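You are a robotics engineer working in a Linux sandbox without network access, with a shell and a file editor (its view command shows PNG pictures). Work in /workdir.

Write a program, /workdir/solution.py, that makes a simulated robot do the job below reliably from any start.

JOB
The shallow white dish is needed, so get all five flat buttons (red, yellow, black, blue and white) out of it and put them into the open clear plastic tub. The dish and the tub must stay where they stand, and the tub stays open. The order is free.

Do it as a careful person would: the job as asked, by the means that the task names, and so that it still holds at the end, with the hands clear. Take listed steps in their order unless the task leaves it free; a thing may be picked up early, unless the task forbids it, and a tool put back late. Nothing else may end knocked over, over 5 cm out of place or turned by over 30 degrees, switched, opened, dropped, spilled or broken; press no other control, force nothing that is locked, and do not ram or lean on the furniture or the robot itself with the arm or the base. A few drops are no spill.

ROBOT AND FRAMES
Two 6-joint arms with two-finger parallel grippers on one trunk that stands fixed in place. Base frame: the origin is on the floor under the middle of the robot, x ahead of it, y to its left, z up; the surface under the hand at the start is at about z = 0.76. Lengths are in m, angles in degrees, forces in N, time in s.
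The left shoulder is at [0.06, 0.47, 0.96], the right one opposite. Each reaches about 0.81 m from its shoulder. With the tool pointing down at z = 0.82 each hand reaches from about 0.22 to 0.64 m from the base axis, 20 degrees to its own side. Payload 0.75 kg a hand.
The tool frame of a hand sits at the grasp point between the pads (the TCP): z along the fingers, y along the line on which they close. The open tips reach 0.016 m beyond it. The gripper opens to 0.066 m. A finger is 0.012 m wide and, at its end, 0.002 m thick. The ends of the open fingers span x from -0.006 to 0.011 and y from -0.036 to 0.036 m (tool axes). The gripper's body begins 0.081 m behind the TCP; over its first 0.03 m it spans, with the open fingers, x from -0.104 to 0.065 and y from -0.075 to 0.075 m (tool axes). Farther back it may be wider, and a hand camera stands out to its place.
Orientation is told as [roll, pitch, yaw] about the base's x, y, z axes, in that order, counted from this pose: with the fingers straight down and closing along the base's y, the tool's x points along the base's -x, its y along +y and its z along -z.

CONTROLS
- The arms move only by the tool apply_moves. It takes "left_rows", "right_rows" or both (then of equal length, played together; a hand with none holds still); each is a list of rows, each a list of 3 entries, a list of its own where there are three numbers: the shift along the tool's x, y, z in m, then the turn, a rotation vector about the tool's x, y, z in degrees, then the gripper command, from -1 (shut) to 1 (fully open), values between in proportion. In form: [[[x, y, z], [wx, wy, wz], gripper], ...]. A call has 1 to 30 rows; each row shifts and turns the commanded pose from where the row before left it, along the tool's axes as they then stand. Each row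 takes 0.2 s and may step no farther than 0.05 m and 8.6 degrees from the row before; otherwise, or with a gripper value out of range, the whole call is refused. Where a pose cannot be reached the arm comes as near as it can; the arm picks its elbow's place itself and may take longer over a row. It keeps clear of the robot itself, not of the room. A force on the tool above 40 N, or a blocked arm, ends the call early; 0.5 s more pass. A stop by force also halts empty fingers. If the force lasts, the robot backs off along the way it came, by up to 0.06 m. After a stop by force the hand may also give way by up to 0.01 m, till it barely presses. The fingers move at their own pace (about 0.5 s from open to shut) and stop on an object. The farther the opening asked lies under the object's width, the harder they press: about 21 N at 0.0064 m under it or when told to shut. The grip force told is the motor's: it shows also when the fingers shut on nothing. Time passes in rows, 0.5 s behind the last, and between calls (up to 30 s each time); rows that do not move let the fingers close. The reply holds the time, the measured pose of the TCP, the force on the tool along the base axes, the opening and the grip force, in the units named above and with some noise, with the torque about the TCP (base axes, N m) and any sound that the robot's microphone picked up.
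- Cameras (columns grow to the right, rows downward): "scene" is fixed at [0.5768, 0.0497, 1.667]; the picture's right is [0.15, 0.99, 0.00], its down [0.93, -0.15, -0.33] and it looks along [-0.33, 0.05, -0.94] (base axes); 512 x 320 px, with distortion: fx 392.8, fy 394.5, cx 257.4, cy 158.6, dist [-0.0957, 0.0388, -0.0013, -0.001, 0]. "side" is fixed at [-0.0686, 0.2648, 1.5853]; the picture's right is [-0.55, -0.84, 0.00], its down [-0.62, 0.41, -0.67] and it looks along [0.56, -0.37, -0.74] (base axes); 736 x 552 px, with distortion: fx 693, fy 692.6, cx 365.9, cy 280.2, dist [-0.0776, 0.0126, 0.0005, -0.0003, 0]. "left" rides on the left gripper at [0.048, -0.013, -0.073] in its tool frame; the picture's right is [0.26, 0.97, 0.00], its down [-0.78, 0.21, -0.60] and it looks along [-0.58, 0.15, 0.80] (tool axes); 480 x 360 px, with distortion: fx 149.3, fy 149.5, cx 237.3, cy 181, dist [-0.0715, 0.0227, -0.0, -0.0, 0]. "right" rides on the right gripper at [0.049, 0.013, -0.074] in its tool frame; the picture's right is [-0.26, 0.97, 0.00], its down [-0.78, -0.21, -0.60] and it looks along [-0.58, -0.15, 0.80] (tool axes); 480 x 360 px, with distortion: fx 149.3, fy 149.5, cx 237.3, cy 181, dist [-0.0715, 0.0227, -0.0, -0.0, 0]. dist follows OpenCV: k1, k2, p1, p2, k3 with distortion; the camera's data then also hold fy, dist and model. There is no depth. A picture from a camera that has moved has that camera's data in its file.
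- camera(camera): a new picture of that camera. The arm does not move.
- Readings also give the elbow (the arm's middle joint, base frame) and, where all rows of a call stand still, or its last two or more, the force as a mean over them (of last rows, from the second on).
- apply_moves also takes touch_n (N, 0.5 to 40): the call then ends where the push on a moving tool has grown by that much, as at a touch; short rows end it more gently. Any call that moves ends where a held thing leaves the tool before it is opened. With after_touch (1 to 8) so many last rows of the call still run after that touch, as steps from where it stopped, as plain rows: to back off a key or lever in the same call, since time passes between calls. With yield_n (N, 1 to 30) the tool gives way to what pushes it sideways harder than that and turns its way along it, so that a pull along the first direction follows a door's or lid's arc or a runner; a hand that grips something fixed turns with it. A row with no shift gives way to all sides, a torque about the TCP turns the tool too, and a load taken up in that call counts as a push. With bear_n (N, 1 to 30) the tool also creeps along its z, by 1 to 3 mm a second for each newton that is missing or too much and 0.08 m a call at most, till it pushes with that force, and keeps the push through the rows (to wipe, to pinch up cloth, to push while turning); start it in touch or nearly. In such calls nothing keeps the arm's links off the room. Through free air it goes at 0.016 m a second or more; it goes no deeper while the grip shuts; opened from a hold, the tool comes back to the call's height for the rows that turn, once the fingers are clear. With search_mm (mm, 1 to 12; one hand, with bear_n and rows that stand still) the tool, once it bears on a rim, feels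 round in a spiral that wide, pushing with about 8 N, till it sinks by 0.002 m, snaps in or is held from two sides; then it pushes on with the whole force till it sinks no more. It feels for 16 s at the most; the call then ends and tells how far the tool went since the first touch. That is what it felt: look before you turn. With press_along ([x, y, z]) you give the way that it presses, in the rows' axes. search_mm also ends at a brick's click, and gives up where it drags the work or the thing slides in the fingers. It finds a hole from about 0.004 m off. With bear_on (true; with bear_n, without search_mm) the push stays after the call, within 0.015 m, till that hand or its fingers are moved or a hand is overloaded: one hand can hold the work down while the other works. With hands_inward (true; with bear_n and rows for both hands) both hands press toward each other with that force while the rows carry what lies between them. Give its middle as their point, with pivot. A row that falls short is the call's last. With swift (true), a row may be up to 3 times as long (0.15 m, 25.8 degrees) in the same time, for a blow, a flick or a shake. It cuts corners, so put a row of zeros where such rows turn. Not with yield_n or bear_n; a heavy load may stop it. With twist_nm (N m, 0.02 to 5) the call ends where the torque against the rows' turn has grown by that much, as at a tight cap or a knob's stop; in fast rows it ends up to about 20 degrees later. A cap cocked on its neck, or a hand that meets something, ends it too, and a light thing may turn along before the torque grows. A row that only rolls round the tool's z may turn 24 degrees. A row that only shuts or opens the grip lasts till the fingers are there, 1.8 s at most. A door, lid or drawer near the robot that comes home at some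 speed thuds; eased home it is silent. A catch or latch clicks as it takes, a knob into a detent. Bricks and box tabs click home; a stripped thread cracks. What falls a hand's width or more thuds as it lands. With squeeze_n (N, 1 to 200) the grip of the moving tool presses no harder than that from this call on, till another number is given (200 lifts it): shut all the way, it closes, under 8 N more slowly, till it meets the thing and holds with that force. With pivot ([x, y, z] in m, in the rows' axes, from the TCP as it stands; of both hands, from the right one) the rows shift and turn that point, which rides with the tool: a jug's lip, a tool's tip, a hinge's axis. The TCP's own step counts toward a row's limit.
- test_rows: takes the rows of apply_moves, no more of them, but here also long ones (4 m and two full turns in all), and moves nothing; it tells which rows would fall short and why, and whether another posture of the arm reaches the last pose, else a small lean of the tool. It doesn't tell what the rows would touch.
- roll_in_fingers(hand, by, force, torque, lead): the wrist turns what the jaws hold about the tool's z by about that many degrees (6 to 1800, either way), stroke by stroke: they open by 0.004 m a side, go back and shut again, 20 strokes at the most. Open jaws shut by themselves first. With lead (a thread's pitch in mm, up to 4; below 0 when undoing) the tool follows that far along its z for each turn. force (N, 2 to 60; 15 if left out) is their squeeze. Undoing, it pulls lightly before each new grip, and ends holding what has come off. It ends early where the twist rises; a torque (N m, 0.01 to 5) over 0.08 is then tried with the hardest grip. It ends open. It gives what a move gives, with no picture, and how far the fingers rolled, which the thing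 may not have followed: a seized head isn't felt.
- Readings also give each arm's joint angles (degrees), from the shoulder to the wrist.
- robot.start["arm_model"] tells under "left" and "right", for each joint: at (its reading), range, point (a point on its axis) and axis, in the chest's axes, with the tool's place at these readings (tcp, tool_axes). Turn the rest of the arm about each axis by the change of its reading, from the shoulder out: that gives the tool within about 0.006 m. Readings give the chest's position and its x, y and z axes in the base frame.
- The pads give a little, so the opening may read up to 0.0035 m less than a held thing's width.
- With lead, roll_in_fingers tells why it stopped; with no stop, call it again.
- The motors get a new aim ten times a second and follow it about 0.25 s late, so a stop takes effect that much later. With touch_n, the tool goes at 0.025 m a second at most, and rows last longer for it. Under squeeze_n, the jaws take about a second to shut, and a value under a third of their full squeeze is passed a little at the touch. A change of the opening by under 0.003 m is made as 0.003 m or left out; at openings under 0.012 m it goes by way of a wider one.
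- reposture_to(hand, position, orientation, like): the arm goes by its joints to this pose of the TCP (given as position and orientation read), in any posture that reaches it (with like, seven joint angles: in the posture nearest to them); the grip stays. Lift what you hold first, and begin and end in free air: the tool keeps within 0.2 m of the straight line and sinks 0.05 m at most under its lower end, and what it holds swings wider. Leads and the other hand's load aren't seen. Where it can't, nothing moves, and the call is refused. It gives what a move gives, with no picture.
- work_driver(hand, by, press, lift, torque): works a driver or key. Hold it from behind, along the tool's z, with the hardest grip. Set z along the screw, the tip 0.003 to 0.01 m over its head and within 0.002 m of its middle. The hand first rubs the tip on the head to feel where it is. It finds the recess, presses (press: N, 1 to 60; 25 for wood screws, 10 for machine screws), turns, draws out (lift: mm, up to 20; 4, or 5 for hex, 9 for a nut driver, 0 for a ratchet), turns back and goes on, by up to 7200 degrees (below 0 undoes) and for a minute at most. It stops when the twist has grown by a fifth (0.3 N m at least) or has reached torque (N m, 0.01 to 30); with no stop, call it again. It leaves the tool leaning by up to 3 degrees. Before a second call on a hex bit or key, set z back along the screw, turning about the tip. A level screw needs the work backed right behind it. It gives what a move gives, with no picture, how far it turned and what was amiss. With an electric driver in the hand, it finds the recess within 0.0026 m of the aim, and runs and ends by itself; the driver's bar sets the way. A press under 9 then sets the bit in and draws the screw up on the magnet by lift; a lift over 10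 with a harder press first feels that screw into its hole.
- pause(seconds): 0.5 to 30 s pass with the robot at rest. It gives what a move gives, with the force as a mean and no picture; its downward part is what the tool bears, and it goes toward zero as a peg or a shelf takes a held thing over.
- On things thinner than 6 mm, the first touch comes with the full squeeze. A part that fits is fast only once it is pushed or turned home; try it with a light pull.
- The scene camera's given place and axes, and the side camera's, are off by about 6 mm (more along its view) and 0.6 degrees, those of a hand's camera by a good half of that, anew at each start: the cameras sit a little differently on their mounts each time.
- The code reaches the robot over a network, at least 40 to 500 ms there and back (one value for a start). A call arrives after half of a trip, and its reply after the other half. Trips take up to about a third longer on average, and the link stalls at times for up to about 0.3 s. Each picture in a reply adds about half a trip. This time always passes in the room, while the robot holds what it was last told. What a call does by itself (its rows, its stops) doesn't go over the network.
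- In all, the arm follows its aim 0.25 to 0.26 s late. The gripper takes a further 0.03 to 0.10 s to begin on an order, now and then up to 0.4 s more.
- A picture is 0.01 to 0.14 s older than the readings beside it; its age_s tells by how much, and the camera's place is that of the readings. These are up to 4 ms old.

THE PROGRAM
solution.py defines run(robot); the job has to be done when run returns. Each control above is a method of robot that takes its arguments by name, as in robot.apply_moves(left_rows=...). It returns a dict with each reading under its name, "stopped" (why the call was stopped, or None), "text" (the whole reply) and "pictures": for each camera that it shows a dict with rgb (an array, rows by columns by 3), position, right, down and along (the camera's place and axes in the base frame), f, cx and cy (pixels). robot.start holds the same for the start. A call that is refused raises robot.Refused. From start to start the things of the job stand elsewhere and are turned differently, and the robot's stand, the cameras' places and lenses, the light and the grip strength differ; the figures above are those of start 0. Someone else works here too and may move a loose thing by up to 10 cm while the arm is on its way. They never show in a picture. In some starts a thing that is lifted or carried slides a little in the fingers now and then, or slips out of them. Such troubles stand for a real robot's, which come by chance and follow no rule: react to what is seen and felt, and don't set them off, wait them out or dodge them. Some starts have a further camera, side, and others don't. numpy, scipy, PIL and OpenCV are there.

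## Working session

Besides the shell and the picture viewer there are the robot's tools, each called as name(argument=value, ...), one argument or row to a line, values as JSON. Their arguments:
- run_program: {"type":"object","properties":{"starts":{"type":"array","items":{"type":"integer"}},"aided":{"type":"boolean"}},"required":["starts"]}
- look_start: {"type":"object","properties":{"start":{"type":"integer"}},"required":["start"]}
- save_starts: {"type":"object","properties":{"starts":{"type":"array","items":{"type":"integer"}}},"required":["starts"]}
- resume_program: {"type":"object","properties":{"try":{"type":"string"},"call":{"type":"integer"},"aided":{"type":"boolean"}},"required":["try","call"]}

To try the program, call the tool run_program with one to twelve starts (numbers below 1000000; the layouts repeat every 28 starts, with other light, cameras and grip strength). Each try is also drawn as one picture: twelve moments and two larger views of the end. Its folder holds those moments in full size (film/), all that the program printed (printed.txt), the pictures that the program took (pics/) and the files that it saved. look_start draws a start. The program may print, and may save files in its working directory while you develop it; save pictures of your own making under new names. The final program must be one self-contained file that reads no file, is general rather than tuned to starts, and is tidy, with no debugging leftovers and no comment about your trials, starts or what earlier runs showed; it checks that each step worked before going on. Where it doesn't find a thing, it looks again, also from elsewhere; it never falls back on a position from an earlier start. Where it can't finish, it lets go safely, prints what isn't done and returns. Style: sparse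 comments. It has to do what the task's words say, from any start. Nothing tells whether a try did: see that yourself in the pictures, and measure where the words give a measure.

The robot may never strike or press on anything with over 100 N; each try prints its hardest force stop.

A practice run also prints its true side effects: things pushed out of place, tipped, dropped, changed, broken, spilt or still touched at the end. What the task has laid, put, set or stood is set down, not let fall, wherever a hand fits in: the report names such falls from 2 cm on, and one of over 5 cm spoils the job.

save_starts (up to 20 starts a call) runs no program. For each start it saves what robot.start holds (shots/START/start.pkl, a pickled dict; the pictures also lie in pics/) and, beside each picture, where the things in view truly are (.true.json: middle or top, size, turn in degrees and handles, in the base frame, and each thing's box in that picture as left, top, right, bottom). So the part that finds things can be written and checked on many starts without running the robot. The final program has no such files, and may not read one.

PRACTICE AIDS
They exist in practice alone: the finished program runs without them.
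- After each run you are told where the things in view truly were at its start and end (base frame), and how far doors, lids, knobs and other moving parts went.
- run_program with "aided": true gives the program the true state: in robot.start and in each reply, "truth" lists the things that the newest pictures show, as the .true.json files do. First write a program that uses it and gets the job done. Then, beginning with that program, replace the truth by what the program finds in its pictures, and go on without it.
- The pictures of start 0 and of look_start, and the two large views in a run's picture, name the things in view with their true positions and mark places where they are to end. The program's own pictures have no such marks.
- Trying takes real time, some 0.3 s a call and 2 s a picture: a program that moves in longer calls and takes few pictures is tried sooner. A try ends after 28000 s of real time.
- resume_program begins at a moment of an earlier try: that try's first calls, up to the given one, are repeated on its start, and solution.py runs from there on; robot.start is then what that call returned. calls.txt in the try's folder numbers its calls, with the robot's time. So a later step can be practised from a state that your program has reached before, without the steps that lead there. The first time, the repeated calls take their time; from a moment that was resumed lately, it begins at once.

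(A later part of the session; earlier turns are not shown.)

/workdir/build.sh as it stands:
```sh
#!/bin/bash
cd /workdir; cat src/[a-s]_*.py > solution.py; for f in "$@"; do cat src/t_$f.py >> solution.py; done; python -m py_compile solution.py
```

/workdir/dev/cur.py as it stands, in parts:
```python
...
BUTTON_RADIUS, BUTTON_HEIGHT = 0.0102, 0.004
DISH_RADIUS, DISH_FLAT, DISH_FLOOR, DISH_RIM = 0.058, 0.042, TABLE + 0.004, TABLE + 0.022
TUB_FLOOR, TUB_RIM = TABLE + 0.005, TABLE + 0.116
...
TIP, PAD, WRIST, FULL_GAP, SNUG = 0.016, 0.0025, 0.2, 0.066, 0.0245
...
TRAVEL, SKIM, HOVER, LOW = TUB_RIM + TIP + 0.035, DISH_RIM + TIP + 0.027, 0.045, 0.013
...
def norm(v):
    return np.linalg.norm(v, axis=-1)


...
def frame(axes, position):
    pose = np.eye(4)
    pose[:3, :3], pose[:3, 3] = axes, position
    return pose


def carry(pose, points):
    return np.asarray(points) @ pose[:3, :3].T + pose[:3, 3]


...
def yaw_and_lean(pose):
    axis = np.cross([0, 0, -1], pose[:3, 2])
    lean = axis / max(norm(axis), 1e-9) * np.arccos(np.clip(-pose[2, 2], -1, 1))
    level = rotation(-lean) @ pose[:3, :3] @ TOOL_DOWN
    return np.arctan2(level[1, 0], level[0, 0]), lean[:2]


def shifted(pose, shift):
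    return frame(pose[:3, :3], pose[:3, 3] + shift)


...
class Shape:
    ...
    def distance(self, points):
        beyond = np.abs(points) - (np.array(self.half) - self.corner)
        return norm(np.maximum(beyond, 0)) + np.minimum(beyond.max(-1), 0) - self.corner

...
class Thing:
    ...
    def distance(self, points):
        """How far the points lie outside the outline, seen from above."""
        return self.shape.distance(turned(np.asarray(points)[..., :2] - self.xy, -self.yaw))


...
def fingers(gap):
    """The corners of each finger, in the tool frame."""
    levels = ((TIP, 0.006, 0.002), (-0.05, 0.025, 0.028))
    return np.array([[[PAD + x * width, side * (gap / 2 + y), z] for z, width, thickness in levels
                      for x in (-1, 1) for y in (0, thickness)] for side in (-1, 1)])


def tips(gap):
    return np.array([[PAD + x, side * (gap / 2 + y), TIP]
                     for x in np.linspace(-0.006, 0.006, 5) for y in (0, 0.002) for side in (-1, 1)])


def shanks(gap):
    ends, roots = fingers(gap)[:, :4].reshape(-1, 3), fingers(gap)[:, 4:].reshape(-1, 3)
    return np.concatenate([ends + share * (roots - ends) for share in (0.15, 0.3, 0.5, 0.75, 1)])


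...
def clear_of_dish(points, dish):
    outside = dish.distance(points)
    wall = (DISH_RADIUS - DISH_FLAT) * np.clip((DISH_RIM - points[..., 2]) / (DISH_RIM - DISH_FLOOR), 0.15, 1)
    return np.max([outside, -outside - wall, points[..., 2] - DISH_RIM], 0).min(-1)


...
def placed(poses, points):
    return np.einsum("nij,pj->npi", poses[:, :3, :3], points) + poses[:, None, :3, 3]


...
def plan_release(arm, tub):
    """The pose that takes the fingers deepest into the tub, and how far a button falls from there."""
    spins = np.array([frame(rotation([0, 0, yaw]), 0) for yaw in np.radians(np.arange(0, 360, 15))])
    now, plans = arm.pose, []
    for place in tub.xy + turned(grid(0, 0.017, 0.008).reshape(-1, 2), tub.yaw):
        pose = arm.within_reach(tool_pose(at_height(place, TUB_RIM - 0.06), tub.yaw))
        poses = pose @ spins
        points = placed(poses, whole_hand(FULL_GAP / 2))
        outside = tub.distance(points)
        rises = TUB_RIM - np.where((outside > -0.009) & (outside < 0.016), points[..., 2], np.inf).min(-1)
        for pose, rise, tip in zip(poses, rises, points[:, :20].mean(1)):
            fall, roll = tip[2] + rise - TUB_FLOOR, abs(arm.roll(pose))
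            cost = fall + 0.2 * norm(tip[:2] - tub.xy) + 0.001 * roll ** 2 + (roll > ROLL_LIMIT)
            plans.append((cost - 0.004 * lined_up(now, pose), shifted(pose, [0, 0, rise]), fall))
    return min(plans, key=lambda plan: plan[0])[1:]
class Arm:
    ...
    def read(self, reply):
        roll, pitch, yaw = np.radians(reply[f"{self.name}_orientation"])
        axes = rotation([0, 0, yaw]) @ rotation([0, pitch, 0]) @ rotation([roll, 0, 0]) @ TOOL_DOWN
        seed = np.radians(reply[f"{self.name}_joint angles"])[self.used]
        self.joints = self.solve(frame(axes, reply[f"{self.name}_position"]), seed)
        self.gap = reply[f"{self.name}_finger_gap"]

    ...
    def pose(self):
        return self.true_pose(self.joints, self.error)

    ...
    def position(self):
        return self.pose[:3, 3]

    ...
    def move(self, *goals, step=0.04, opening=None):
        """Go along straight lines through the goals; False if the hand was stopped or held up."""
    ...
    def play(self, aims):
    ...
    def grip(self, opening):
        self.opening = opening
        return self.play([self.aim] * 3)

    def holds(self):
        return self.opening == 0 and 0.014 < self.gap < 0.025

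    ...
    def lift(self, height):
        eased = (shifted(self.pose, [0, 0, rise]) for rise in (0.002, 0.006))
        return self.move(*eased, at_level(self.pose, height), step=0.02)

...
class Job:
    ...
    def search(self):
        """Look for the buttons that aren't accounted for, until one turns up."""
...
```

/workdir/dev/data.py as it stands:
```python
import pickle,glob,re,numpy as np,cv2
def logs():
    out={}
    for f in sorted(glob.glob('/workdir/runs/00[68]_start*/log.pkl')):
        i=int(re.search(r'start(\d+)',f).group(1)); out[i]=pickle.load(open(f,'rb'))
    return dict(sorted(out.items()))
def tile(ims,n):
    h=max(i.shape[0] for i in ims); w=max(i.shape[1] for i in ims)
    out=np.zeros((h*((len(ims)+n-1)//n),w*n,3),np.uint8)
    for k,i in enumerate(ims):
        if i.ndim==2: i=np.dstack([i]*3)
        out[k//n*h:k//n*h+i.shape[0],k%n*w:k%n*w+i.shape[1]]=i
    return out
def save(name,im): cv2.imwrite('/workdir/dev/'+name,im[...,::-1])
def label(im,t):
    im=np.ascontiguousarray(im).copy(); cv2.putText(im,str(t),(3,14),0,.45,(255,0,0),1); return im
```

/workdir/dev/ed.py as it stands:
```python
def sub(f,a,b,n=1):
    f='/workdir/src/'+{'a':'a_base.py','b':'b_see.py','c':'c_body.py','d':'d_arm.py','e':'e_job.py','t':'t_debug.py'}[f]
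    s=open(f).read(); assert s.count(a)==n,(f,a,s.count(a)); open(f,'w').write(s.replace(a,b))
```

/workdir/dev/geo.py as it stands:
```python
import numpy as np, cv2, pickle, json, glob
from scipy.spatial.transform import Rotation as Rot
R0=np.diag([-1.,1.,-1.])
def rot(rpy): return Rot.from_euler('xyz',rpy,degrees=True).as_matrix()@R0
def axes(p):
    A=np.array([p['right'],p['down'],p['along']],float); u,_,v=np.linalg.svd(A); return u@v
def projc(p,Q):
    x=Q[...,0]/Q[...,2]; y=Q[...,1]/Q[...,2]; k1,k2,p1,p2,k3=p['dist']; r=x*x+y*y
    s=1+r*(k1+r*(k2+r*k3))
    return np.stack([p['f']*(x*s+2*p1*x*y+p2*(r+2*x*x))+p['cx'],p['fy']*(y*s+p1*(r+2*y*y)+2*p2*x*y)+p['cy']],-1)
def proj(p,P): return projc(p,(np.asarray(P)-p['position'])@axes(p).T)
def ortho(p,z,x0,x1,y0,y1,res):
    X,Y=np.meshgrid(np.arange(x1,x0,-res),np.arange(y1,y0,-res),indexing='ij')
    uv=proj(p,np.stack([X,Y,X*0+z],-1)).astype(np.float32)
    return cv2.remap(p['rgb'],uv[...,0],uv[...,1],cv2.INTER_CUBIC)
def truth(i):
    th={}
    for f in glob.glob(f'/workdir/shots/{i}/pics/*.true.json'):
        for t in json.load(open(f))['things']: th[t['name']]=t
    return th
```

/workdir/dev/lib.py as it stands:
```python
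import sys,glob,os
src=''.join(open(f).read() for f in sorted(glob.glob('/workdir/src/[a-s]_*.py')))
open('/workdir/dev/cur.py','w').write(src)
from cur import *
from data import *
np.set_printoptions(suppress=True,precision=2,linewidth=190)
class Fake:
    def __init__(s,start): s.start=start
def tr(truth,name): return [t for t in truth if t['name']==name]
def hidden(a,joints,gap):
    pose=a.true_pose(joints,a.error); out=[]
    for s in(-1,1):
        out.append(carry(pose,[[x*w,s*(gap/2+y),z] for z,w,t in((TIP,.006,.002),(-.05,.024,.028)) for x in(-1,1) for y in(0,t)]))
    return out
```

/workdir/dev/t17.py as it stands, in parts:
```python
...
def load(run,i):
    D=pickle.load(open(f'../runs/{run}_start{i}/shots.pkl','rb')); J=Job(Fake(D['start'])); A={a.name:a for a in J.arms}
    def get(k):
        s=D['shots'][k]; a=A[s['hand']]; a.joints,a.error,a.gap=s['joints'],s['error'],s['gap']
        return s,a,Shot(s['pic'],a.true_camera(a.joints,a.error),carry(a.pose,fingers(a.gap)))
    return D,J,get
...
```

```bash
cd /workdir; cat src/e_*.py src/t_debug.py
```

```text
class Job:
    """Keeps track of the dish, the tub and the buttons, in the frame of the fixed cameras."""

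    def __init__(self, robot):
        self.robot = robot
        self.arms = []
        self.arms += [Arm(robot, name, self.arms) for name in ("right", "left")]
        self.cameras = [name for name in ("scene", "side") if name in robot.start["pictures"]]
        self.dish = self.tub = self.overview = None
        self.lying, self.done, self.unfound, self.dismissed = {}, set(), set(), []
        self.poor_views = set()
        self.failed = {(arm, colour): [] for arm in self.arms for colour in COLOURS}

    def missing(self):
        held = {arm.load.colour for arm in self.arms if arm.holds()}
        return set(COLOURS) - self.done - set(self.lying) - held

    def in_dish(self, xy):
        return ground(xy, self.dish) > TABLE

    def in_tub(self, xy):
        return self.tub.distance(xy) < -0.012

    def park(self, working=None):
        for arm in self.arms:
            goal = tool_pose([0.28, 0.40 * arm.side, 1.0], 0)
            for _ in range(3):
                if arm is working or norm(arm.position - goal[:3, 3]) < 0.04 or arm.travel(goal):
                    break

    def view(self, arm, xy, roll=0.0):
        self.park(arm)
        pose = tool_pose(at_height(xy, TRAVEL), arm.bearing(xy) + roll)
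        return arm.travel(arm.within_reach(pose), None if arm.holds() else 0.031)

    def nearest_arm(self, xy):
        return min(self.arms, key=lambda arm: norm(xy - arm.shoulder[:2]) + arm.holds())

    def fixed_shots(self):
        for camera in self.cameras:
            picture = self.robot.camera(camera=camera)["pictures"][camera]
            yield Shot(picture, camera_pose(picture))

    def hand_shots(self):
        for xy in SWEEP:
            arm = self.nearest_arm(xy)
            self.view(arm, xy)
            yield arm.shot()

    def survey(self):
        """Find the dish and the tub afresh."""
        self.park()
        dish = tub = None
        for shot in chain(self.fixed_shots(), self.hand_shots()):
            if not dish:
                dish, self.overview = find_dish(shot, *WORKSPACE), shot
            tub = tub or (dish and find_tub(shot, *WORKSPACE, dish))
            if tub:
                self.follow(dish)
                self.tub = tub
                return True
        return False

    def check_tub(self, shot, view, slack=np.inf):
        """The tub as the shot shows it, or None after a new survey. A view that missed an unmoved tub is let off."""
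        known, tub = self.tub, confirm_tub(shot, self.tub)
        if tub and norm(tub.xy - known.xy) < slack:
            return tub
        if view in self.poor_views:
            return known
        if self.survey() and norm(self.tub.xy - known.xy) < 0.012:
            self.poor_views.add(view)
        return None

    def follow(self, dish):
        for button in self.lying.values():
            if self.in_dish(button.xy):
                button.xy = button.xy + dish.xy - self.dish.xy
        self.dish = dish

    def look(self, arm, centre, half=0.06):
        """Note what the hand's camera shows round the centre; returns the buttons outside the tub."""
        shot, high, tub = arm.shot(), arm.position[2] > TUB_RIM, None
        if self.in_dish(centre):
            dish = high and find_dish(shot, self.dish.xy, 0.12)
            if dish:
                arm.sight(shot, dish)
                self.follow(dish)
            centre = self.dish.xy
        elif high and self.tub.distance(centre) < 0.03:
            tub = confirm_tub(shot, self.tub)
            if tub:
                arm.sight(shot, tub)
                self.tub = tub
        seen, matches = {}, len(arm.matches)
        for colour, button in {b.colour: b for b in find_buttons(shot, centre, half, self.dish)}.items():
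            before = self.lying.get(colour)
            if self.in_tub(button.xy):
                if tub and not (before and self.in_dish(before.xy)):
                    self.done.add(colour)
                    self.lying.pop(colour, None)
            elif self.in_dish(button.xy) or colour in self.missing() or (before and before.distance(button.xy) < 0.06):
                self.lying[colour] = seen[colour] = button
                if shot.shows(button) > 0.95:
                    arm.sight(shot, button)
                    if before and before.sighting[:1] == (arm,):
                        arm.compare(before.sighting, button.sighting)
        if arm.anchor and len(arm.matches) > matches:
            self.refit(arm)
        return seen

    def refit(self, arm):
        arm.calibrate()
        for thing in (self.dish, *self.lying.values()):
            if thing.sighting[:1] == (arm,):
                thing.xy = arm.locate(thing.sighting, arm.error)

    def dismiss(self, colour):
        if colour in self.lying:
            self.dismissed.append(self.lying.pop(colour))

    def hints(self, shot, centre, half):
        """The buttons that a fixed camera shows outside the tub, where no hand has looked for them in vain."""
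        return {button.colour: button for button in find_buttons(shot, centre, half, self.dish)
                if not self.in_tub(button.xy) and all(old.distance(button.xy) > 0 for old in self.dismissed)}

    def search(self):
        """Look for the buttons that aren't accounted for, until one turns up."""
        self.park()
        missing = self.missing()
        for shot in self.fixed_shots():
            self.lying.update({c: b for c, b in self.hints(shot, *WORKSPACE).items() if c in missing})
            if self.missing() != missing:
                return
        for roll in (0, 1.4):
            for xy in (self.dish.xy, self.tub.xy, *SWEEP):
                arm = self.nearest_arm(xy)
                self.view(arm, xy, -roll * arm.side)
                self.look(arm, xy, 0.1)
                if self.missing() != missing:
                    return
        self.unfound = missing

    def calibrate(self, arm, colour, twist):
        """Look at the same things from several sides to learn how the hand and its camera truly lie."""
        xy, surveyed, views = self.lying[colour].xy, (self.dish.xy, self.tub.xy), []
        xy = self.dish.xy if self.in_dish(xy) else xy
        for roll, aside in ((twist, 0), (-1.1, 0.03), (1.1, -0.03), (twist, 0)):
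            self.view(arm, xy + aside * heading(arm.bearing(xy) + np.pi / 2), roll)
            views.append({c: button.xy for c, button in self.look(arm, xy, 0.07).items()})
            if not views[0]:
                break
        if not any(colour in seen for seen in views):
            self.dismiss(colour)
        drift = [norm(place - views[-1][c]) for c, place in views[0].items() if c in views[-1]]
        if not drift or np.median(drift) > 0.004 or len(arm.matches) < 2:
            arm.matches.clear()
            return False
        arm.calibrate()
        for place in sorted(surveyed, key=lambda place: norm(place - arm.shoulder[:2])):
            if not any(thing.sighting[:1] == (arm,) for thing in (self.dish, self.tub)):
                self.view(arm, place)
                self.look(arm, place)
        sightings = self.dish.sighting, self.tub.sighting
        if not self.survey():
            return False
        for sighting, place, thing in zip(sightings, surveyed, (self.dish, self.tub)):
            if sighting[:1] == (arm,) and norm(thing.xy - place) < 0.005:
                arm.anchor = sighting, thing.xy
                self.refit(arm)
                return True
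        return False

    def plan(self, arm, colour):
        others = [button for button in self.lying.values() if button.colour != colour]
        return plan_grasp(arm, self.lying[colour].xy, self.dish, self.tub, others, self.failed[arm, colour])

    def line_up(self, arm, colour):
        """Come down over the button look by look; returns the pose to grasp it in, or None."""
        height, unseen = None, 0
        for _ in range(9):
            plan = self.plan(arm, colour)
            if plan is None:
                return None
            _, pose, opening = plan
            aimed, xy = lined_up(arm.pose, pose), self.lying[colour].xy
            if height == LOW and aimed and opening == arm.opening and norm(pose[:2, 3] - arm.position[:2]) < 0.003:
                return pose
            if height is None:
                height = TRAVEL - pose[2, 3]
            else:
                height = LOW if aimed and height <= HOVER else HOVER
            if not arm.travel(shifted(pose, [0, 0, height]), opening, self.tub):
                return None
            unseen += (colour not in self.look(arm, xy)) * (1 + (height > HOVER))
            if unseen > 1:
                self.dismiss(colour)
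                return None
            if height <= HOVER and self.lying[colour].distance(xy) > 0.004:
                return None
            if height == HOVER and not self.check_tub(next(self.fixed_shots()), (arm, "past the arm"), 0.012):
                return None
        return None

    def pick(self, arm, colour):
        """True once the hand holds the button clear of the ground."""
        pose = self.line_up(arm, colour)
        if pose is None:
            return False
        for thing in (self.dish, *self.lying.values()):
            thing.sighting = ()
        arm.load, opening = self.lying[colour], arm.opening
        if not arm.touch_down(pose):
            arm.lift(SKIM)
            return False
        touch = arm.joints, arm.gap, ground(arm.load.xy, self.dish)
        arm.grip(0)
        if arm.holds():
            arm.lift(SKIM)
        if not arm.holds():
            arm.grip(opening)
            arm.lift(SKIM)
            return False
        del self.lying[colour]
        self.done.discard(colour)
        arm.touches.append(touch)
        arm.calibrate()
        return True

    def deliver(self, arm):
        """Let the held button go deep inside the tub and see that it has stayed there."""
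        tub = None
        for _ in range(4):
            pose, fall = plan_release(arm, self.tub)
            above = arm.within_reach(at_level(pose, TRAVEL))
            if fall > WORST_FALL:
                return
            if tub and lined_up(arm.pose, above):
                break
            tub = arm.travel(above) and arm.holds() and self.check_tub(arm.shot(), (arm, "from the hand"))
            if not tub:
                return
            self.tub = tub
        else:
            return
        released = arm.move(above, pose, step=0.015) and arm.holds()
        place = arm.position[:2]
        if released:
            arm.grip(0.029)
        arm.lift(TRAVEL)
        if not arm.holds():
            self.look(arm, tub.xy)
            if released and (self.tub is not tub or self.survey()) and self.in_tub(place):
                self.done.add(arm.load.colour)

    def handover_spot(self):
        """A bare spot of the table that both hands reach well, or None."""
        places = grid(np.array([0.33, 0.0]), (0.16, 0.2), 0.002)
        room = np.min([bare_table(self.overview, places, self.dish),
                       *(thing.distance(places) for thing in (self.dish, *self.lying.values()))], 0)
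        stretch = np.max([norm(places - arm.shoulder[:2]) for arm in self.arms], 0)
        score = (2 + np.minimum(room / 0.05, 1) + np.minimum(self.tub.distance(places) / 0.11, 1)
                 - 8 * np.maximum(stretch - REACH + 0.015, 0) - 0.5 * stretch)
        score[(room < 0.022) | (self.tub.distance(places) < 0.045)] = 0
        spots = []
        for i, j in peaks(score, 15, 0)[:5]:
            plans = [plan_grasp(arm, places[i, j], self.dish, self.tub, self.lying.values()) for arm in self.arms]
            if all(plans):
                spots.append((score[i, j] + min(plan[0] for plan in plans), places[i, j]))
        return max(spots, key=lambda spot: spot[0])[1] if spots else None

    def set_down(self, arm, xy):
        plan = None if xy is None else plan_grasp(arm, xy, self.dish, self.tub, self.lying.values())
        if plan is None or not arm.travel(shifted(plan[1], [0, 0, LOW]), tub=self.tub):
            return
        if arm.holds() and arm.touch_down(plan[1]) and arm.holds():
            arm.grip(0.03)
        arm.lift(SKIM)
        if not arm.holds():
            self.look(arm, xy)

    def delivers(self, arm):
        falls = {each: plan_release(each, self.tub)[1] for each in self.arms}
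        return falls[arm] <= max(GOOD_FALL, min(falls.values()))

    def choose(self):
        """The arm and the button to go on with; buttons on the table come first."""
        scores = {}
        for arm in self.arms:
            direct = self.delivers(arm)
            for colour, button in self.lying.items():
                plan = self.plan(arm, colour)
                if plan:
                    bonus = direct * (0.25 if self.in_dish(button.xy) else 2)
                    scores[arm, colour] = plan[0] + bonus - 0.4 * len(self.failed[arm, colour])
        return max(scores, key=scores.get, default=None)

    def step(self):
        """Take one button one stage further; False when there is nothing left to try."""
        arm = next((arm for arm in self.arms if arm.holds()), None)
        if arm is None:
            if not self.lying and not self.missing():
                self.lying = {c: b for c, b in self.hints(self.overview, self.dish.xy, DISH_FLAT).items()
                              if b.score > 0.75}
            missing = self.missing()
            if missing and (not self.lying or missing != self.unfound):
                self.search()
            choice = self.choose()
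            if choice is None:
                return self.missing() != missing
            arm, colour = choice
            failed = self.failed[arm, colour]
            self.park(arm)
            ready = arm.anchor or self.calibrate(arm, colour, 0.5 * np.sin(2 * len(failed)))
            if not (ready and colour in self.lying and self.pick(arm, colour)):
                failed.append(yaw_and_lean(arm.pose)[0])
                return True
            for each in self.arms:
                self.failed[each, colour].clear()
        self.park(arm)
        if self.delivers(arm):
            self.deliver(arm)
        else:
            self.set_down(arm, self.handover_spot())
        return True

    def finish(self):
        for arm in self.arms:
            if arm.holds():
                self.park(arm)
                self.set_down(arm, arm.load.xy)
            if arm.opening == 0:
                arm.grip(0.03)
        self.park()
        left = [colour for colour in COLOURS if colour not in self.done or colour in self.lying]
        print(f"Not done: no {', '.join(left)} button confirmed in the tub." if left else "All buttons are in the tub.")

    def run(self):
        most, idle = 0, 0
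        while idle < 12:
            try:
                if not (self.survey() and self.step()):
                    break
            except self.robot.Refused as refusal:
                print(f"A move was refused: {refusal}")
            most, idle = (len(self.done), 0) if len(self.done) > most else (most, idle + 1)
        self.finish()


def run(robot):
    Job(robot).run()


import pickle, time
_T0 = time.time()
_LOG = open("log.txt", "w"); _SHOTS = []; _T = {}
def _p(*a): print(*a, file=_LOG, flush=True)
def _f(v, k=1000): return np.round(np.asarray(v, float) * k, 1).tolist()
def _wrap(cls, name, show):
    fn = getattr(cls, name)
    def inner(self, *a, **k):
        r = fn(self, *a, **k)
        text = show(self, r, *a, **k)
        if text != '' or name == 'look': _p(f"[{_T.get('t', 0):.0f} c{_T.get('n', 0)}] {name}", text)
        return r
    setattr(cls, name, inner)
_SEEN = {}
def _watch(T):
    for t in T or []:
        if t['name'] in ('button dish', 'plastic tub'):
            c = np.array(t['centre'])
            if t['name'] not in _SEEN or norm(c - _SEEN[t['name']]) > 0.0018:
                _SEEN[t['name']] = c; _p(f"[{_T.get('t', 0):.0f} c{_T.get('n', 0)}] ==== TRUE", t['name'], _f(c), t['yaw'], t['tilt'])
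class _Robot:
    def __init__(s, r): s.r = r; s.start = r.start; s.Refused = r.Refused; _watch(r.start.get('truth'))
    def apply_moves(s, **k):
        o = s.r.apply_moves(**k); _T['t'] = o['time']; _T['n'] = _T.get('n', 0) + 1; _T['o'] = o; [_p(f"[{_T['t']:.0f} c{_T['n']}] ==== SHORT", v) for q, v in o.items() if 'out of reach' in q]; return o
    def camera(s, **k):
        o = s.r.camera(**k); _T['n'] = _T.get('n', 0) + 1; _T['pic'] = o['pictures'][k['camera']]; _T['truth'] = o.get('truth'); _watch(_T['truth']); return o
_wrap(Arm, "move", lambda a, r, *g, **k: f"{a.name[0]} to {_f(g[-1][:3, 3])} yaw {np.degrees(yaw_and_lean(g[-1])[0]):.0f} lean {np.degrees(norm(yaw_and_lean(g[-1])[1])):.0f} err {_f(a.position - g[-1][:3, 3])} rot {_f(turn_of(a.pose[:3, :3] @ g[-1][:3, :3].T), 57.3)} gap {a.gap * 1000:.1f} F {_T['o'][a.name + '_force']} {'' if r else '==== FAIL'} {(_T['o']['stopped'] or '')[:70]}")
_wrap(Arm, "play", lambda a, r, g: f"{len(g)} z {_f(a.position)}" if len(g) == 1 else '')
_wrap(Arm, "grip", lambda a, r, *g, **k: f"{a.name[0]} gap {a.gap * 1000:.1f} at {_f(a.position)} {_T['o'][a.name + '_grasp_force']} F {_T['o'][a.name + '_force']} {_T['o']['stopped'] or ''}")
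_wrap(Arm, "calibrate", lambda a, r: f"{a.name[0]} n{len(a.matches)} j {_f(a.error[:6], 57.3)} s {_f(a.error[6:12])} {_f(a.error[12:], 57.3)} rms {np.sqrt(np.mean([(a.locate(x, a.error) - a.locate(y, a.error)) ** 2 for x, y in a.matches])) * 1000:.2f}")
def _shot(a, r):
    _SHOTS.append(dict(hand=a.name, joints=a.joints, gap=a.gap, error=a.error, pic=_T['pic'], truth=_T['truth'], n=_T['n'])); return len(_SHOTS) - 1
_wrap(Arm, "shot", _shot)
_wrap(Job, "check_tub", lambda j, r, s, v, *a: f"{v[1]} {_f(r.xy)} {r.score:.2f} {r.scale:.3f} {'==== BLIND' if r is j.tub else ''}" if r else "==== NOTUB")
_wrap(Job, "look", lambda j, r, *a, **k: " ".join(f"{c}{_f(b.xy)}{b.score:.2f}" for c, b in r.items()))
_wrap(Job, "survey", lambda j, r: f"{r} dish {j.dish and _f(j.dish.xy)} tub {j.tub and _f(j.tub.xy)} {j.tub and round(j.tub.score, 2)} cpu {time.process_time():.0f} wall {time.time() - _T0:.0f}")
for _n in ("pick", "deliver", "set_down", "calibrate"):
    _wrap(Job, _n, lambda j, r, a, *b: f"==== {a.name} {b} -> {r} tub {_f(j.tub.xy)} {j.tub.score:.2f} {j.tub.scale:.3f} done {sorted(j.done)} lying {sorted(j.lying)} holds {a.holds()}")
_wrap(Job, "search", lambda j, r: f"==== lying {[(c, _f(b.xy)) for c, b in j.lying.items()]} done {sorted(j.done)}")
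_wrap(Job, "dismiss", lambda j, r, c: f"==== {c}")
_wrap(Arm, "touch_down", lambda a, r, g: f"==== {r} lean {np.degrees(norm(yaw_and_lean(g)[1])):.0f} gap {a.gap * 1000:.0f} at {_f(a.position - g[:3, 3])} F {_T['o'][a.name + '_force']}")
_run = run
def run(robot):
    try:
        _run(_Robot(robot))
    finally:
        pickle.dump(dict(start=robot.start, shots=_SHOTS), open("shots.pkl", "wb"))
```

```bash
cd /workdir; ls runs | tail -15; cat dev/summ.sh; cat dev/summ.py; python - <<'E'
import glob,re,numpy as np
rows=[]
for f in sorted(glob.glob('/workdir/runs/01[459]_*/log.txt')):
    L=open(f).read().splitlines(); first=set()
    for i,l in enumerate(L):
        if 'touch_down' in l:
            z=[];k=i-1
            while k>0 and (' play ' in L[k] or 'TRUE' in L[k]):
                m=re.search(r'z \[(.*)\]',L[k])
                if m: z.append(float(m.group(1).split(',')[2]))
                k-=1
            z=z[::-1]
            at=re.search(r'at \[(.*?)\]',l).group(1).split(',')
            if len(z)>2: rows.append((f.split('/')[-2],round(z[-2]-z[-1],1),float(at[2]),len(z),'True' in l))
d=np.array([r[1] for r in rows]);h=np.array([r[2] for r in rows])
print(len(rows),np.percentile(d,[0,5,50,95,99,100]),np.percentile(h,[0,5,50,95,99,100]))
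for r in rows:
    if r[1]>0.4 or r[2]>2 or not r[4]: print(r)
E
```

```text
019_start101
019_start16
019_start31
019_start74
019_start84
019_start85
019_start86
019_start88
019_start91
019_start92
019_start93
019_start95
020_start12
020_start33
020_start41
#!/bin/bash
# usage: summ.sh RUN  (one line of events per start)
for d in /workdir/runs/$1_start*; do echo -n "${d##*start}: "; grep '====' $d/log.txt | sed -E -e 's/.*touch_down ==== (.).* lean ([0-9]+) gap.* at \[(.*), (.*), (.*)\] F.*/\1\2:\5/' -e 's/.*pick ==== (.).*-> True.*/P\1/; s/.*pick ==== (.)[a-z]* \(.([a-z]*).*-> False.*/MISS\1-\2/' -e 's/.*deliver ==== .*holds False/D/; s/.*deliver ==== .*/NODELIVER/; s/.*set_down ==== .*holds False/S/; s/.*set_down.*/NOSET/' -e 's/.*calibrate ==== (.).*-> True.*/c\1/; s/.*calibrate ====.*/NOCAL/; s/.*search ====.*/search/; s/.*dismiss ==== (.*)/DISMISS-\1/' -e 's/.*==== (BLIND|NOTUB|SHORT).*/\1/' -e 's/.*TRUE button dish \[([-0-9]*).0, ([-0-9]*).0.*/dish(\1,\2)/; s/.*TRUE plastic tub \[([-0-9]*).0, ([-0-9]*).0.*/tub(\1,\2)/; s/.*FAIL.*left the tool.*/SLIP/; s/.*FAIL.*stopped.*/STOP/; s/.*FAIL.*/HELD/' | tr '\n' ' '; echo; done
import pickle, json, glob, numpy as np, cv2
for i in range(40):
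    s=pickle.load(open(f'shots/{i}/start.pkl','rb'))
    th={}
    for f in glob.glob(f'shots/{i}/pics/*.true.json'):
        for t in json.load(open(f))['things']:
            th[(t['name'],tuple(t['centre']))]=t
    out=f"{i:2d} {list(s['pictures'])} L{s['left_position']} R{s['right_position']}\n"
    for t in th.values():
        if t['name'] in('button dish','plastic tub'): out+=f"    {t['name']} {t['centre']} {t['size']} {t['yaw']} {t['foot_top_z']}\n"
    d=[t for t in th.values() if t['name']=='button dish']
    b=[t for t in th.values() if t['name']=='button']
    if d: out+='    '+' '.join(str(np.round((np.array(t['centre'])-d[0]['centre'])*1000).astype(int)) for t in b)+f" {set(tuple(t['size']) for t in b)}"
    out+=' '+str(set(t['name'] for t in th.values())-{'button','button dish','plastic tub'})
    print(out)
354 [-0.4   -0.1    0.     0.1    0.582  2.5  ] [-4.4   -1.635 -0.     2.3    5.394  9.2  ]
('014_start0', -0.1, 6.4, 3, True)
('014_start14', 0.9, 0.4, 3, True)
('014_start19', 0.0, 2.3, 5, True)
('014_start22', 0.0, 2.7, 4, True)
('014_start22', 0.0, 2.7, 4, True)
('014_start9', 0.0, 3.3, 5, True)
('014_start9', 0.9, 3.8, 3, False)
('015_start13', 0.1, 2.9, 3, True)
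('015_start16', 0.0, 3.3, 4, True)
('015_start16', 0.0, 9.2, 3, False)
('015_start16', 0.1, 2.3, 3, True)
('015_start23', 0.0, 5.5, 3, True)
('015_start23', 0.0, 6.0, 3, True)
('015_start31', -0.1, 2.3, 3, True)
('015_start33', 0.0, 2.3, 4, True)
('015_start41', 0.0, 3.4, 3, False)
('015_start57', 0.0, 3.4, 4, True)
('015_start62', 0.1, 2.3, 5, True)
('015_start62', 0.0, 5.3, 3, True)
('015_start74', 2.5, -3.7, 8, True)
('019_start31', 0.0, 2.9, 3, True)
('019_start85', 0.0, 3.3, 5, True)
('019_start86', 1.6, -1.7, 5, True)
```

```bash
cd /workdir; rm -rf src_v3; cp -r src src_v3; cd dev; python - <<'E'
from ed import sub
sub('a','DISH_RADIUS, DISH_FLAT, DISH_FLOOR, DISH_RIM = 0.058, 0.042,','DISH_RADIUS, DISH_FLAT, DISH_FLOOR, DISH_RIM = 0.058, 0.044,')
sub('b','dish.xy, DISH_FLAT + 0.002, found','dish.xy, DISH_FLAT, found')
sub('a','TIP, PAD, WRIST, FULL_GAP, SNUG = 0.016, 0.0025, 0.2, 0.066, 0.0245','TIP, PAD, WRIST = 0.016, 0.0025, 0.2\nFULL_GAP, EASY_GAP, SNUG_GAP = 0.066, 0.03, 0.0245')
sub('d','min(self.opening, SNUG)','min(self.opening, SNUG_GAP)')
sub('e','None if arm.holds() else 0.031','None if arm.holds() else EASY_GAP')
sub('e','arm.grip(0.029)','arm.grip(EASY_GAP)')
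sub('e','arm.grip(0.03)','arm.grip(EASY_GAP)',2)
sub('c','''    for opening in (0.028, 0.031, 0.036):
        ends = placed(poses, tips(opening))
        room = [np.full(len(poses), 0.55 + (opening / 2 - BUTTON_RADIUS) / 0.012), by_tub / 0.02, by_robot / 0.015,
                clear_of_dish(np.hstack([ends, placed(poses, shanks(opening))]), dish) / 0.004]
''','''    for opening, across in ((EASY_GAP - 0.003, 0), (EASY_GAP, 0), (0.034, -0.002), (0.034, 0.002), (0.034, 0)):
        trials = poses @ frame(np.eye(3), [0, across, 0])
        ends = placed(trials, tips(opening))
        room = [np.full(len(poses), (opening / 2 + side * across - BUTTON_RADIUS) / 0.005) for side in (-1, 1)]
        room += [clear_of_dish(np.hstack([ends, placed(trials, shanks(opening))]), dish) / 0.005,
                 by_tub / 0.02, by_robot / 0.015]
''')
sub('c','''                  + 0.15 * (begun and opening == arm.opening))
        if best is None or scores.max() > best[0]:
            best = scores.max(), poses[scores.argmax()], opening''','''                  + 0.15 * (begun and opening == arm.opening))
        if best is None or scores.max() > best[0]:
            best = scores.max(), trials[scores.argmax()], opening''')
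sub('d','''        heights = [np.inf, self.position[2] - goal[2, 3]]
        for depth in np.arange(1, 12) * 0.0015:''','''        heights = [np.inf, np.inf, self.position[2] - goal[2, 3]]
        for depth in np.arange(1, 14) * 0.0015:''')
sub('d','''            if heights[-3] - heights[-1] < 0.0007:
                return self.play([self.joints + lead]) and heights[-1] < doubt
        return False
''','''            expected = self.touches and heights[-1] < 0.0015
            if heights[-3 if expected else -4] - heights[-1] < 0.0007:
                if not self.play([self.joints + lead]):
                    return False
                heights.append(self.position[2] - goal[2, 3])
                if heights[-2] - heights[-1] < 0.0007:
                    return heights[-1] < doubt
        return False
''')
sub('e','''        if arm.holds():
            arm.lift(SKIM)
        if not arm.holds():
            arm.grip(opening)
''','''        if 0.001 < arm.gap < 0.01:
            self.topple(arm)
            return False
        if arm.holds():
            arm.lift(SKIM)
        if not arm.holds():
            arm.grip(opening)
''')
sub('e','''    def pick(self, arm, colour):''','''    def topple(self, arm):
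        """Lay a button flat again that has come to stand on its edge between the fingers."""
        arm.grip(0.014)
        raised = shifted(arm.pose, [0, 0, 0.009])
        aside = max((shifted(raised, side * 0.014 * raised[:3, 1]) for side in (-1, 1)),
                    key=lambda pose: abs(self.dish.distance(pose[:3, 3])))
        arm.move(raised, aside, step=0.004)
        arm.lift(SKIM)

    def pick(self, arm, colour):''')
E
cat t8.py; cat t27.py | head -40; grep -h " grip " ../runs/01[459]*/log.txt | sed -E 's/.*gap ([-0-9.]+) .*/\1/' | awk '$1<17' | sort -n | uniq -c
```

```text
from lib import *
import geo,time
ang=np.radians(-90+72*np.arange(5)); L=logs(); ims=[]
for i in range(28):
    st=pickle.load(open(f'../shots/{i}/start.pkl','rb')); J=Job(Fake(st)); T=geo.truth(i)
    J.dish=dish=Thing(DISH,np.array(T['button dish']['centre'][:2]),DISH_RIM); J.tub=tub=Thing(TUB,np.array(T['plastic tub']['centre'][:2]),TUB_RIM,np.radians(T['plastic tub']['yaw']))
    msg=f"{i} {dish.xy} {tub.xy} falls "+' '.join(f"{plan_release(a,tub)[1]*1000:.0f}" for a in J.arms); t0=time.time()
    J.lying={c:Thing(BUTTON,dish.xy+.0232*heading(x),.766,colour=c) for c,x in zip(COLOURS,ang)}
    while J.lying:
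        ch=J.choose()
        if ch is None: msg+=' none'; break
        p=J.plan(*ch); msg+=f" {ch[0].name[0]}{p[0]:.1f}/{np.degrees(norm(yaw_and_lean(p[1])[1])):.0f}/{p[2]*1000:.0f}"; del J.lying[ch[1]]
    t1=time.time()
    p=L[i]['log'][0]['pic'] if i in L else None
    if p is None:
        import cur
        old=cur.bare_table; cur.bare_table=lambda s,pl,d: np.minimum(pl[...,0]-.265,.51-pl[...,0])
    else: J.overview=Shot(p,camera_pose(p))
    xy=J.handover_spot()
    if p is None: cur.bare_table=old
    if xy is not None:
        msg+=f" | {'' if p else '~'}spot {np.round(xy*1000)} tub {tub.distance(xy)*1000:.0f} dish {dish.distance(xy)*1000:.0f} "
        for a in J.arms:
            q=plan_grasp(a,xy,dish,tub,[]); msg+=f" {a.name[0]}{q[0]:.1f}/{np.degrees(norm(yaw_and_lean(q[1])[1])):.0f}/{clear_of_tub(carry(q[1],whole_hand(q[2])),tub)*1000:.0f}"
    print(msg,f"{t1-t0:.1f}s {time.time()-t1:.1f}s")
from lib import *
import geo,time,cur
rng=np.random.default_rng(int(sys.argv[1])); ang=np.radians(-90+72*np.arange(5))
cur.bare_table=lambda s,pl,d: np.minimum(pl[...,0]-.235,.51-pl[...,0])
n=m=0
for i in list(range(28))*2:
    st=pickle.load(open(f'../shots/{i}/start.pkl','rb')); J=Job(Fake(st)); T=geo.truth(i)
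    J.dish=dish=Thing(DISH,np.array(T['button dish']['centre'][:2]),DISH_RIM); J.tub=tub=Thing(TUB,np.array(T['plastic tub']['centre'][:2]),TUB_RIM,np.radians(T['plastic tub']['yaw']))
    ring=lambda: {c:Thing(BUTTON,dish.xy+.0232*heading(x),.766,colour=c) for c,x in zip(COLOURS,ang)}
    if sys.argv[2]=='button':
        spot=J.handover_spot()
        for _ in range(4):
            xy=spot+heading(rng.uniform(0,6.3))*rng.uniform(.05,.1)
            if xy[0]<.25 or dish.distance(xy)<.012 or tub.distance(xy)<.008: continue
            n+=1; P=[plan_grasp(a,xy,dish,tub,[]) for a in J.arms]
            if not any(p and p[0]>-1 for p in P): m+=1; print(i,'button',np.round(xy*1e3),'tub d',round(tub.distance(xy)*1e3),'dish d',round(dish.distance(xy)*1e3),[p and round(p[0],1) for p in P])
        continue
    x0=tub.xy
    for _ in range(20):
        tub.xy=x0+heading(rng.uniform(0,6.3))*rng.uniform(.05,.1)
        if tub.xy[0]>.29 and tub.distance(dish.xy)>DISH_RADIUS+.003: break
    J.lying=ring(); falls=[plan_release(a,tub)[1] for a in J.arms]; n+=1; need=False; msg=''
    while J.lying:
        ch=J.choose()
        if ch is None: msg+=f' noplan {len(J.lying)}'; break
        need|=not J.delivers(ch[0]); del J.lying[ch[1]]
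    if min(falls)>WORST_FALL: msg+=' nofall'
    if need and J.handover_spot() is None: msg+=' nospot'
    if msg: m+=1; print(i,np.round(dish.xy*1e3),np.round(tub.xy*1e3),'gap',round(tub.distance(dish.xy)*1e3-58),np.round(np.array(falls)*1e3),msg)
print(m,'of',n)
      9 0.0
      1 2.5
```

```bash
cd /workdir; ./build.sh; cd dev; head -20 lib.py; time python t8.py 2>&1 | cut -c1-170
```

```text
import sys,glob,os
src=''.join(open(f).read() for f in sorted(glob.glob('/workdir/src/[a-s]_*.py')))
open('/workdir/dev/cur.py','w').write(src)
from cur import *
from data import *
np.set_printoptions(suppress=True,precision=2,linewidth=190)
class Fake:
    def __init__(s,start): s.start=start
def tr(truth,name): return [t for t in truth if t['name']==name]
def hidden(a,joints,gap):
    pose=a.true_pose(joints,a.error); out=[]
    for s in(-1,1):
        out.append(carry(pose,[[x*w,s*(gap/2+y),z] for z,w,t in((TIP,.006,.002),(-.05,.024,.028)) for x in(-1,1) for y in(0,t)]))
    return out
0 [0.43 0.15] [ 0.38 -0.04] falls 20 25 l1.0/0/34 l1.4/0/34 l1.4/0/34 l1.3/0/34 l1.6/0/34 | spot [318. 124.] tub 108 dish 57  r1.0/20/25 l1.7/0/30 6.0s 1.4s
1 [0.43 0.15] [ 0.38 -0.11] falls 20 55 l1.0/0/34 l1.4/0/34 l1.4/0/34 l1.3/0/34 l1.6/0/34 | spot [304.  48.] tub 110 dish 104  r1.7/0/27 l1.7/0/33 6.0s 1.5s
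2 [0.38 0.1 ] [ 0.37 -0.21] falls 20 86 l1.0/0/34 l1.4/0/34 l1.3/0/34 l1.4/0/34 l1.7/0/34 | spot [246.   0.] tub 182 dish 109  r1.6/0/104 l1.6/0/100 6.2s 1.0s
3 [0.38 0.  ] [ 0.32 -0.18] falls 20 76 r1.0/0/34 r1.4/5/34 r1.3/0/34 r1.3/5/34 r1.7/0/34 | spot [250.   0.] tub 124 dish 72  r1.6/0/45 l1.6/0/48 6.4s 1.0s
4 [0.43 0.15] [ 0.41 -0.05] falls 20 36 l1.0/0/34 l1.4/0/34 l1.4/0/34 l1.3/0/34 l1.6/0/34 | ~spot [316.  42.] tub 70 dish 99  r1.0/10/21 l0.9/10/21 5.8s 1.0s
5 [0.38 0.  ] [ 0.35 -0.17] falls 20 70 r1.0/0/34 r1.4/5/34 r1.3/0/34 r1.3/0/34 r1.4/10/34 | spot [254.   0.] tub 142 dish 68  r1.7/0/74 l1.7/0/36 6.3s 1.0s
6 [0.38 0.1 ] [ 0.39 -0.13] falls 20 59 l1.0/0/34 l1.4/0/34 l1.3/0/34 l1.4/0/34 l1.7/0/34 | spot [246.   0.] tub 124 dish 109  r1.6/0/56 l1.6/0/41 6.0s 0.8s
7 [0.43 0.15] [ 0.3  -0.03] falls 20 20 l1.0/0/34 l1.4/0/34 l1.4/0/34 l1.3/0/34 l1.6/0/34 | spot [484.   0.] tub 110 dish 101  r1.3/15/27 l1.3/15/28 5.8s 1.2s
8 [0.38 0.  ] [ 0.41 -0.22] falls 20 85 r1.0/0/34 r1.4/5/34 r1.3/0/34 r1.3/5/34 r1.7/0/34 | spot [260.   0.] tub 200 dish 62  r1.7/0/123 l1.7/0/91 6.3s 0.9s
9 [0.43 0.05] [ 0.44 -0.1 ] falls 20 66 l1.0/0/34 l1.2/0/34 l1.0/10/34 l0.8/5/34 l0.9/20/34 | spot [298.   0.] tub 114 dish 83  r1.7/0/34 l1.7/0/33 5.2s 0.7s
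10 [0.43 0.05] [ 0.41 -0.16] falls 20 81 l1.0/0/34 l1.4/0/34 l1.3/0/34 l1.3/0/34 l1.7/0/34 | spot [306.   0.] tub 120 dish 76  r1.7/0/36 l1.7/0/38 5.3s 1.5s
11 [0.38 0.1 ] [ 0.4  -0.06] falls 20 35 l1.0/0/34 l1.3/5/34 l1.3/0/34 l1.2/0/34 l1.3/10/34 | ~spot [302.  46.] tub 71 dish 37  r1.1/15/23 l1.1/15/23 5.8s 1.5s
12 [0.38 0.1 ] [ 0.33 -0.09] falls 20 25 l1.0/0/34 l1.4/0/34 l1.3/0/34 l1.3/0/34 l1.7/0/34 | ~spot [456.  22.] tub 110 dish 51  r1.3/15/29 l1.6/5/34 5.8s 1.2s
13 [0.43 0.15] [ 0.31 -0.1 ] falls 20 36 l1.0/0/34 l1.4/0/34 l1.4/0/34 l1.3/0/34 l1.6/0/34 | spot [286.  66.] tub 109 dish 109  r1.7/0/43 l1.7/0/28 5.7s 1.0s
14 [0.43 0.15] [ 0.42 -0.08] falls 20 46 l1.0/0/34 l1.4/0/34 l1.4/0/34 l1.3/0/34 l1.6/0/34 | ~spot [316.  42.] tub 88 dish 99  r1.6/0/26 l1.5/0/25 5.6s 0.7s
15 [0.38 0.1 ] [ 0.34 -0.1 ] falls 20 35 l1.0/0/34 l1.4/0/34 l1.3/0/34 l1.4/0/34 l1.7/0/34 | ~spot [302.  46.] tub 76 dish 37  r1.2/5/20 l1.3/10/26 5.8s 1.4s
16 [0.38 0.1 ] [ 0.37 -0.11] falls 20 44 l1.0/0/34 l1.4/0/34 l1.3/0/34 l1.4/0/34 l1.7/0/34 | ~spot [302.  46.] tub 101 dish 37  r1.7/0/34 l1.6/0/27 5.7s 1.4s
17 [0.43 0.15] [ 0.4  -0.14] falls 20 73 l1.0/0/34 l1.4/0/34 l1.4/0/34 l1.3/0/34 l1.6/0/34 | ~spot [316.  24.] tub 111 dish 112  r1.7/0/28 l1.7/0/29 5.7s 1.1s
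18 [0.38 0.  ] [ 0.35 -0.24] falls 20 84 r1.0/0/34 r1.4/5/34 r1.3/0/34 r1.3/5/34 r1.7/0/34 | spot [266.   0.] tub 192 dish 56  r1.7/0/121 l1.7/0/83 6.2s 0.9s
19 [0.48 0.2 ] [ 0.45 -0.1 ] falls 20 66 l1.0/0/34 l1.4/0/34 l1.4/0/34 l1.3/0/34 l1.6/0/34 | spot [344.  24.] tub 110 dish 164  r1.7/0/26 l1.7/0/28 5.4s 1.0s
20 [0.43 0.1 ] [ 0.38 -0.06] falls 20 29 l1.0/0/34 l1.3/0/34 l1.3/0/34 l1.3/0/34 l1.5/0/34 | ~spot [316. 110.] tub 110 dish 56  r1.3/15/26 l1.7/0/35 5.2s 1.2s
21 [0.43 0.05] [ 0.36 -0.1 ] falls 20 42 l1.0/0/34 l1.4/0/34 l1.3/0/34 l1.1/0/34 l1.4/5/34 | spot [298.  64.] tub 110 dish 75  r1.6/5/27 l1.7/0/30 5.1s 0.7s
22 [0.38 0.15] [ 0.36 -0.13] falls 20 54 l1.0/0/34 l1.4/0/34 l1.3/0/34 l1.4/0/34 l1.7/0/34 | ~spot [316.  46.] tub 109 dish 64  r1.7/0/41 l1.7/0/26 5.8s 0.8s
23 [0.38 0.1 ] [ 0.37 -0.1 ] falls 20 43 l1.0/0/34 l1.4/0/34 l1.3/0/34 l1.4/0/34 l1.7/0/34 | ~spot [302.  46.] tub 94 dish 37  r1.7/0/27 l1.6/5/29 6.1s 1.4s
24 [0.43 0.15] [ 0.37 -0.06] falls 20 29 l1.0/0/34 l1.4/0/34 l1.4/0/34 l1.3/0/34 l1.6/0/34 | ~spot [316. 118.] tub 110 dish 60  r1.0/20/29 l1.7/0/36 5.7s 1.4s
25 [0.43 0.15] [ 0.44 -0.14] falls 20 84 l1.0/0/34 l1.4/0/34 l1.4/0/34 l1.3/0/34 l1.6/0/34 | ~spot [316.   0.] tub 135 dish 130  r1.7/0/55 l1.7/0/27 5.9s 0.7s
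26 [0.38 0.1 ] [ 0.34 -0.1 ] falls 20 36 l1.0/0/34 l1.4/0/34 l1.3/0/34 l1.4/0/34 l1.7/0/34 | ~spot [302.  46.] tub 79 dish 37  r1.4/5/23 l1.3/10/26 6.0s 1.6s
27 [0.43 0.05] [ 0.45 -0.17] falls 20 85 l1.0/0/34 l1.4/0/34 l1.3/0/34 l1.4/0/34 l1.7/0/34 | ~spot [316.   0.] tub 151 dish 66  r1.7/0/67 l1.7/0/45 5.7s 0.8s
real	3m18.734s
user	3m16.665s
sys	0m1.256s
```

```bash
cd /workdir/dev; python - <<'E'
from ed import sub
sub('c','''    for opening, across in ((EASY_GAP - 0.003, 0), (EASY_GAP, 0), (0.034, -0.002), (0.034, 0.002), (0.034, 0)):
''','''    lopsided = () if arm.touches else ((0.034, -0.002), (0.034, 0.002))
    for opening, across in ((0.027, 0), (EASY_GAP, 0), (0.034, 0), *lopsided):
''')
E
cat > t29.py <<'E'
from lib import *
import geo,cur,re
src=open('cur.py').read()
for m in (0.009,0.011,0.013):
    ns={}; exec(src.replace("outside > -0.009",f"outside > -{m}"),ns); out=[]
    for i in (0,4,7,11,12,13,15,16,20,21,23,24,26):
        st=pickle.load(open(f'../shots/{i}/start.pkl','rb')); J=ns['Job'](Fake(st)); T=geo.truth(i)
        tub=ns['Thing'](ns['TUB'],np.array(T['plastic tub']['centre'][:2]),TUB_RIM,np.radians(T['plastic tub']['yaw']))
        P=[ns['plan_release'](a,tub) for a in J.arms]
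        out.append(f"{i}:"+'/'.join(f"{p[1]*1000:.0f}({norm(carry(p[0],[PAD,0,TIP])[:2]-tub.xy)*1000:.0f},{np.degrees(norm(yaw_and_lean(p[0])[1])):.0f})" for p in P))
    print(m,' '.join(out))
E
python t29.py; grep -h "TRUE plastic" ../runs/019_start9[15]/log.txt
```

```text
0.009 0:20(13,0)/25(5,4) 4:20(13,0)/36(17,12) 7:20(14,0)/20(14,0) 11:20(14,0)/35(16,12) 12:20(13,0)/25(12,5) 13:20(13,0)/36(8,8) 15:20(13,0)/35(10,13) 16:20(13,0)/44(13,20) 20:20(13,0)/29(4,8) 21:20(13,0)/42(11,18) 23:20(13,0)/43(11,19) 24:20(14,0)/29(5,6) 26:20(14,0)/36(11,13)
0.011 0:28(3,0)/25(5,4) 4:28(2,0)/37(12,13) 7:28(3,0)/28(3,0) 11:28(3,0)/37(12,13) 12:28(2,0)/28(4,7) 13:28(3,0)/39(1,10) 15:28(2,0)/39(12,14) 16:28(3,0)/44(13,20) 20:28(3,0)/32(11,9) 21:28(2,0)/45(13,20) 23:28(2,0)/51(23,22) 24:28(3,0)/30(11,9) 26:28(3,0)/39(12,14)
0.013 0:28(2,0)/25(5,4) 4:28(2,0)/42(21,16) 7:28(3,0)/28(3,0) 11:28(3,0)/37(12,13) 12:28(2,0)/47(9,10) 13:28(3,0)/39(1,10) 15:28(2,0)/39(12,14) 16:28(3,0)/44(13,20) 20:28(3,0)/33(11,11) 21:28(2,0)/45(13,20) 23:28(2,0)/51(21,22) 24:28(3,0)/30(11,9) 26:28(3,0)/39(12,14)
[0 c0] ==== TRUE plastic tub [305.0, -32.0, 818.0] 55.0 0
[109 c61] ==== TRUE plastic tub [307.0, -35.0, 818.0] 55.0 0
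[202 c112] ==== TRUE plastic tub [309.0, -36.0, 818.0] 54.0 0
[0 c0] ==== TRUE plastic tub [397.0, -61.0, 818.0] -178.0 0
[246 c132] ==== TRUE plastic tub [398.0, -63.0, 818.0] -178.0 0
```

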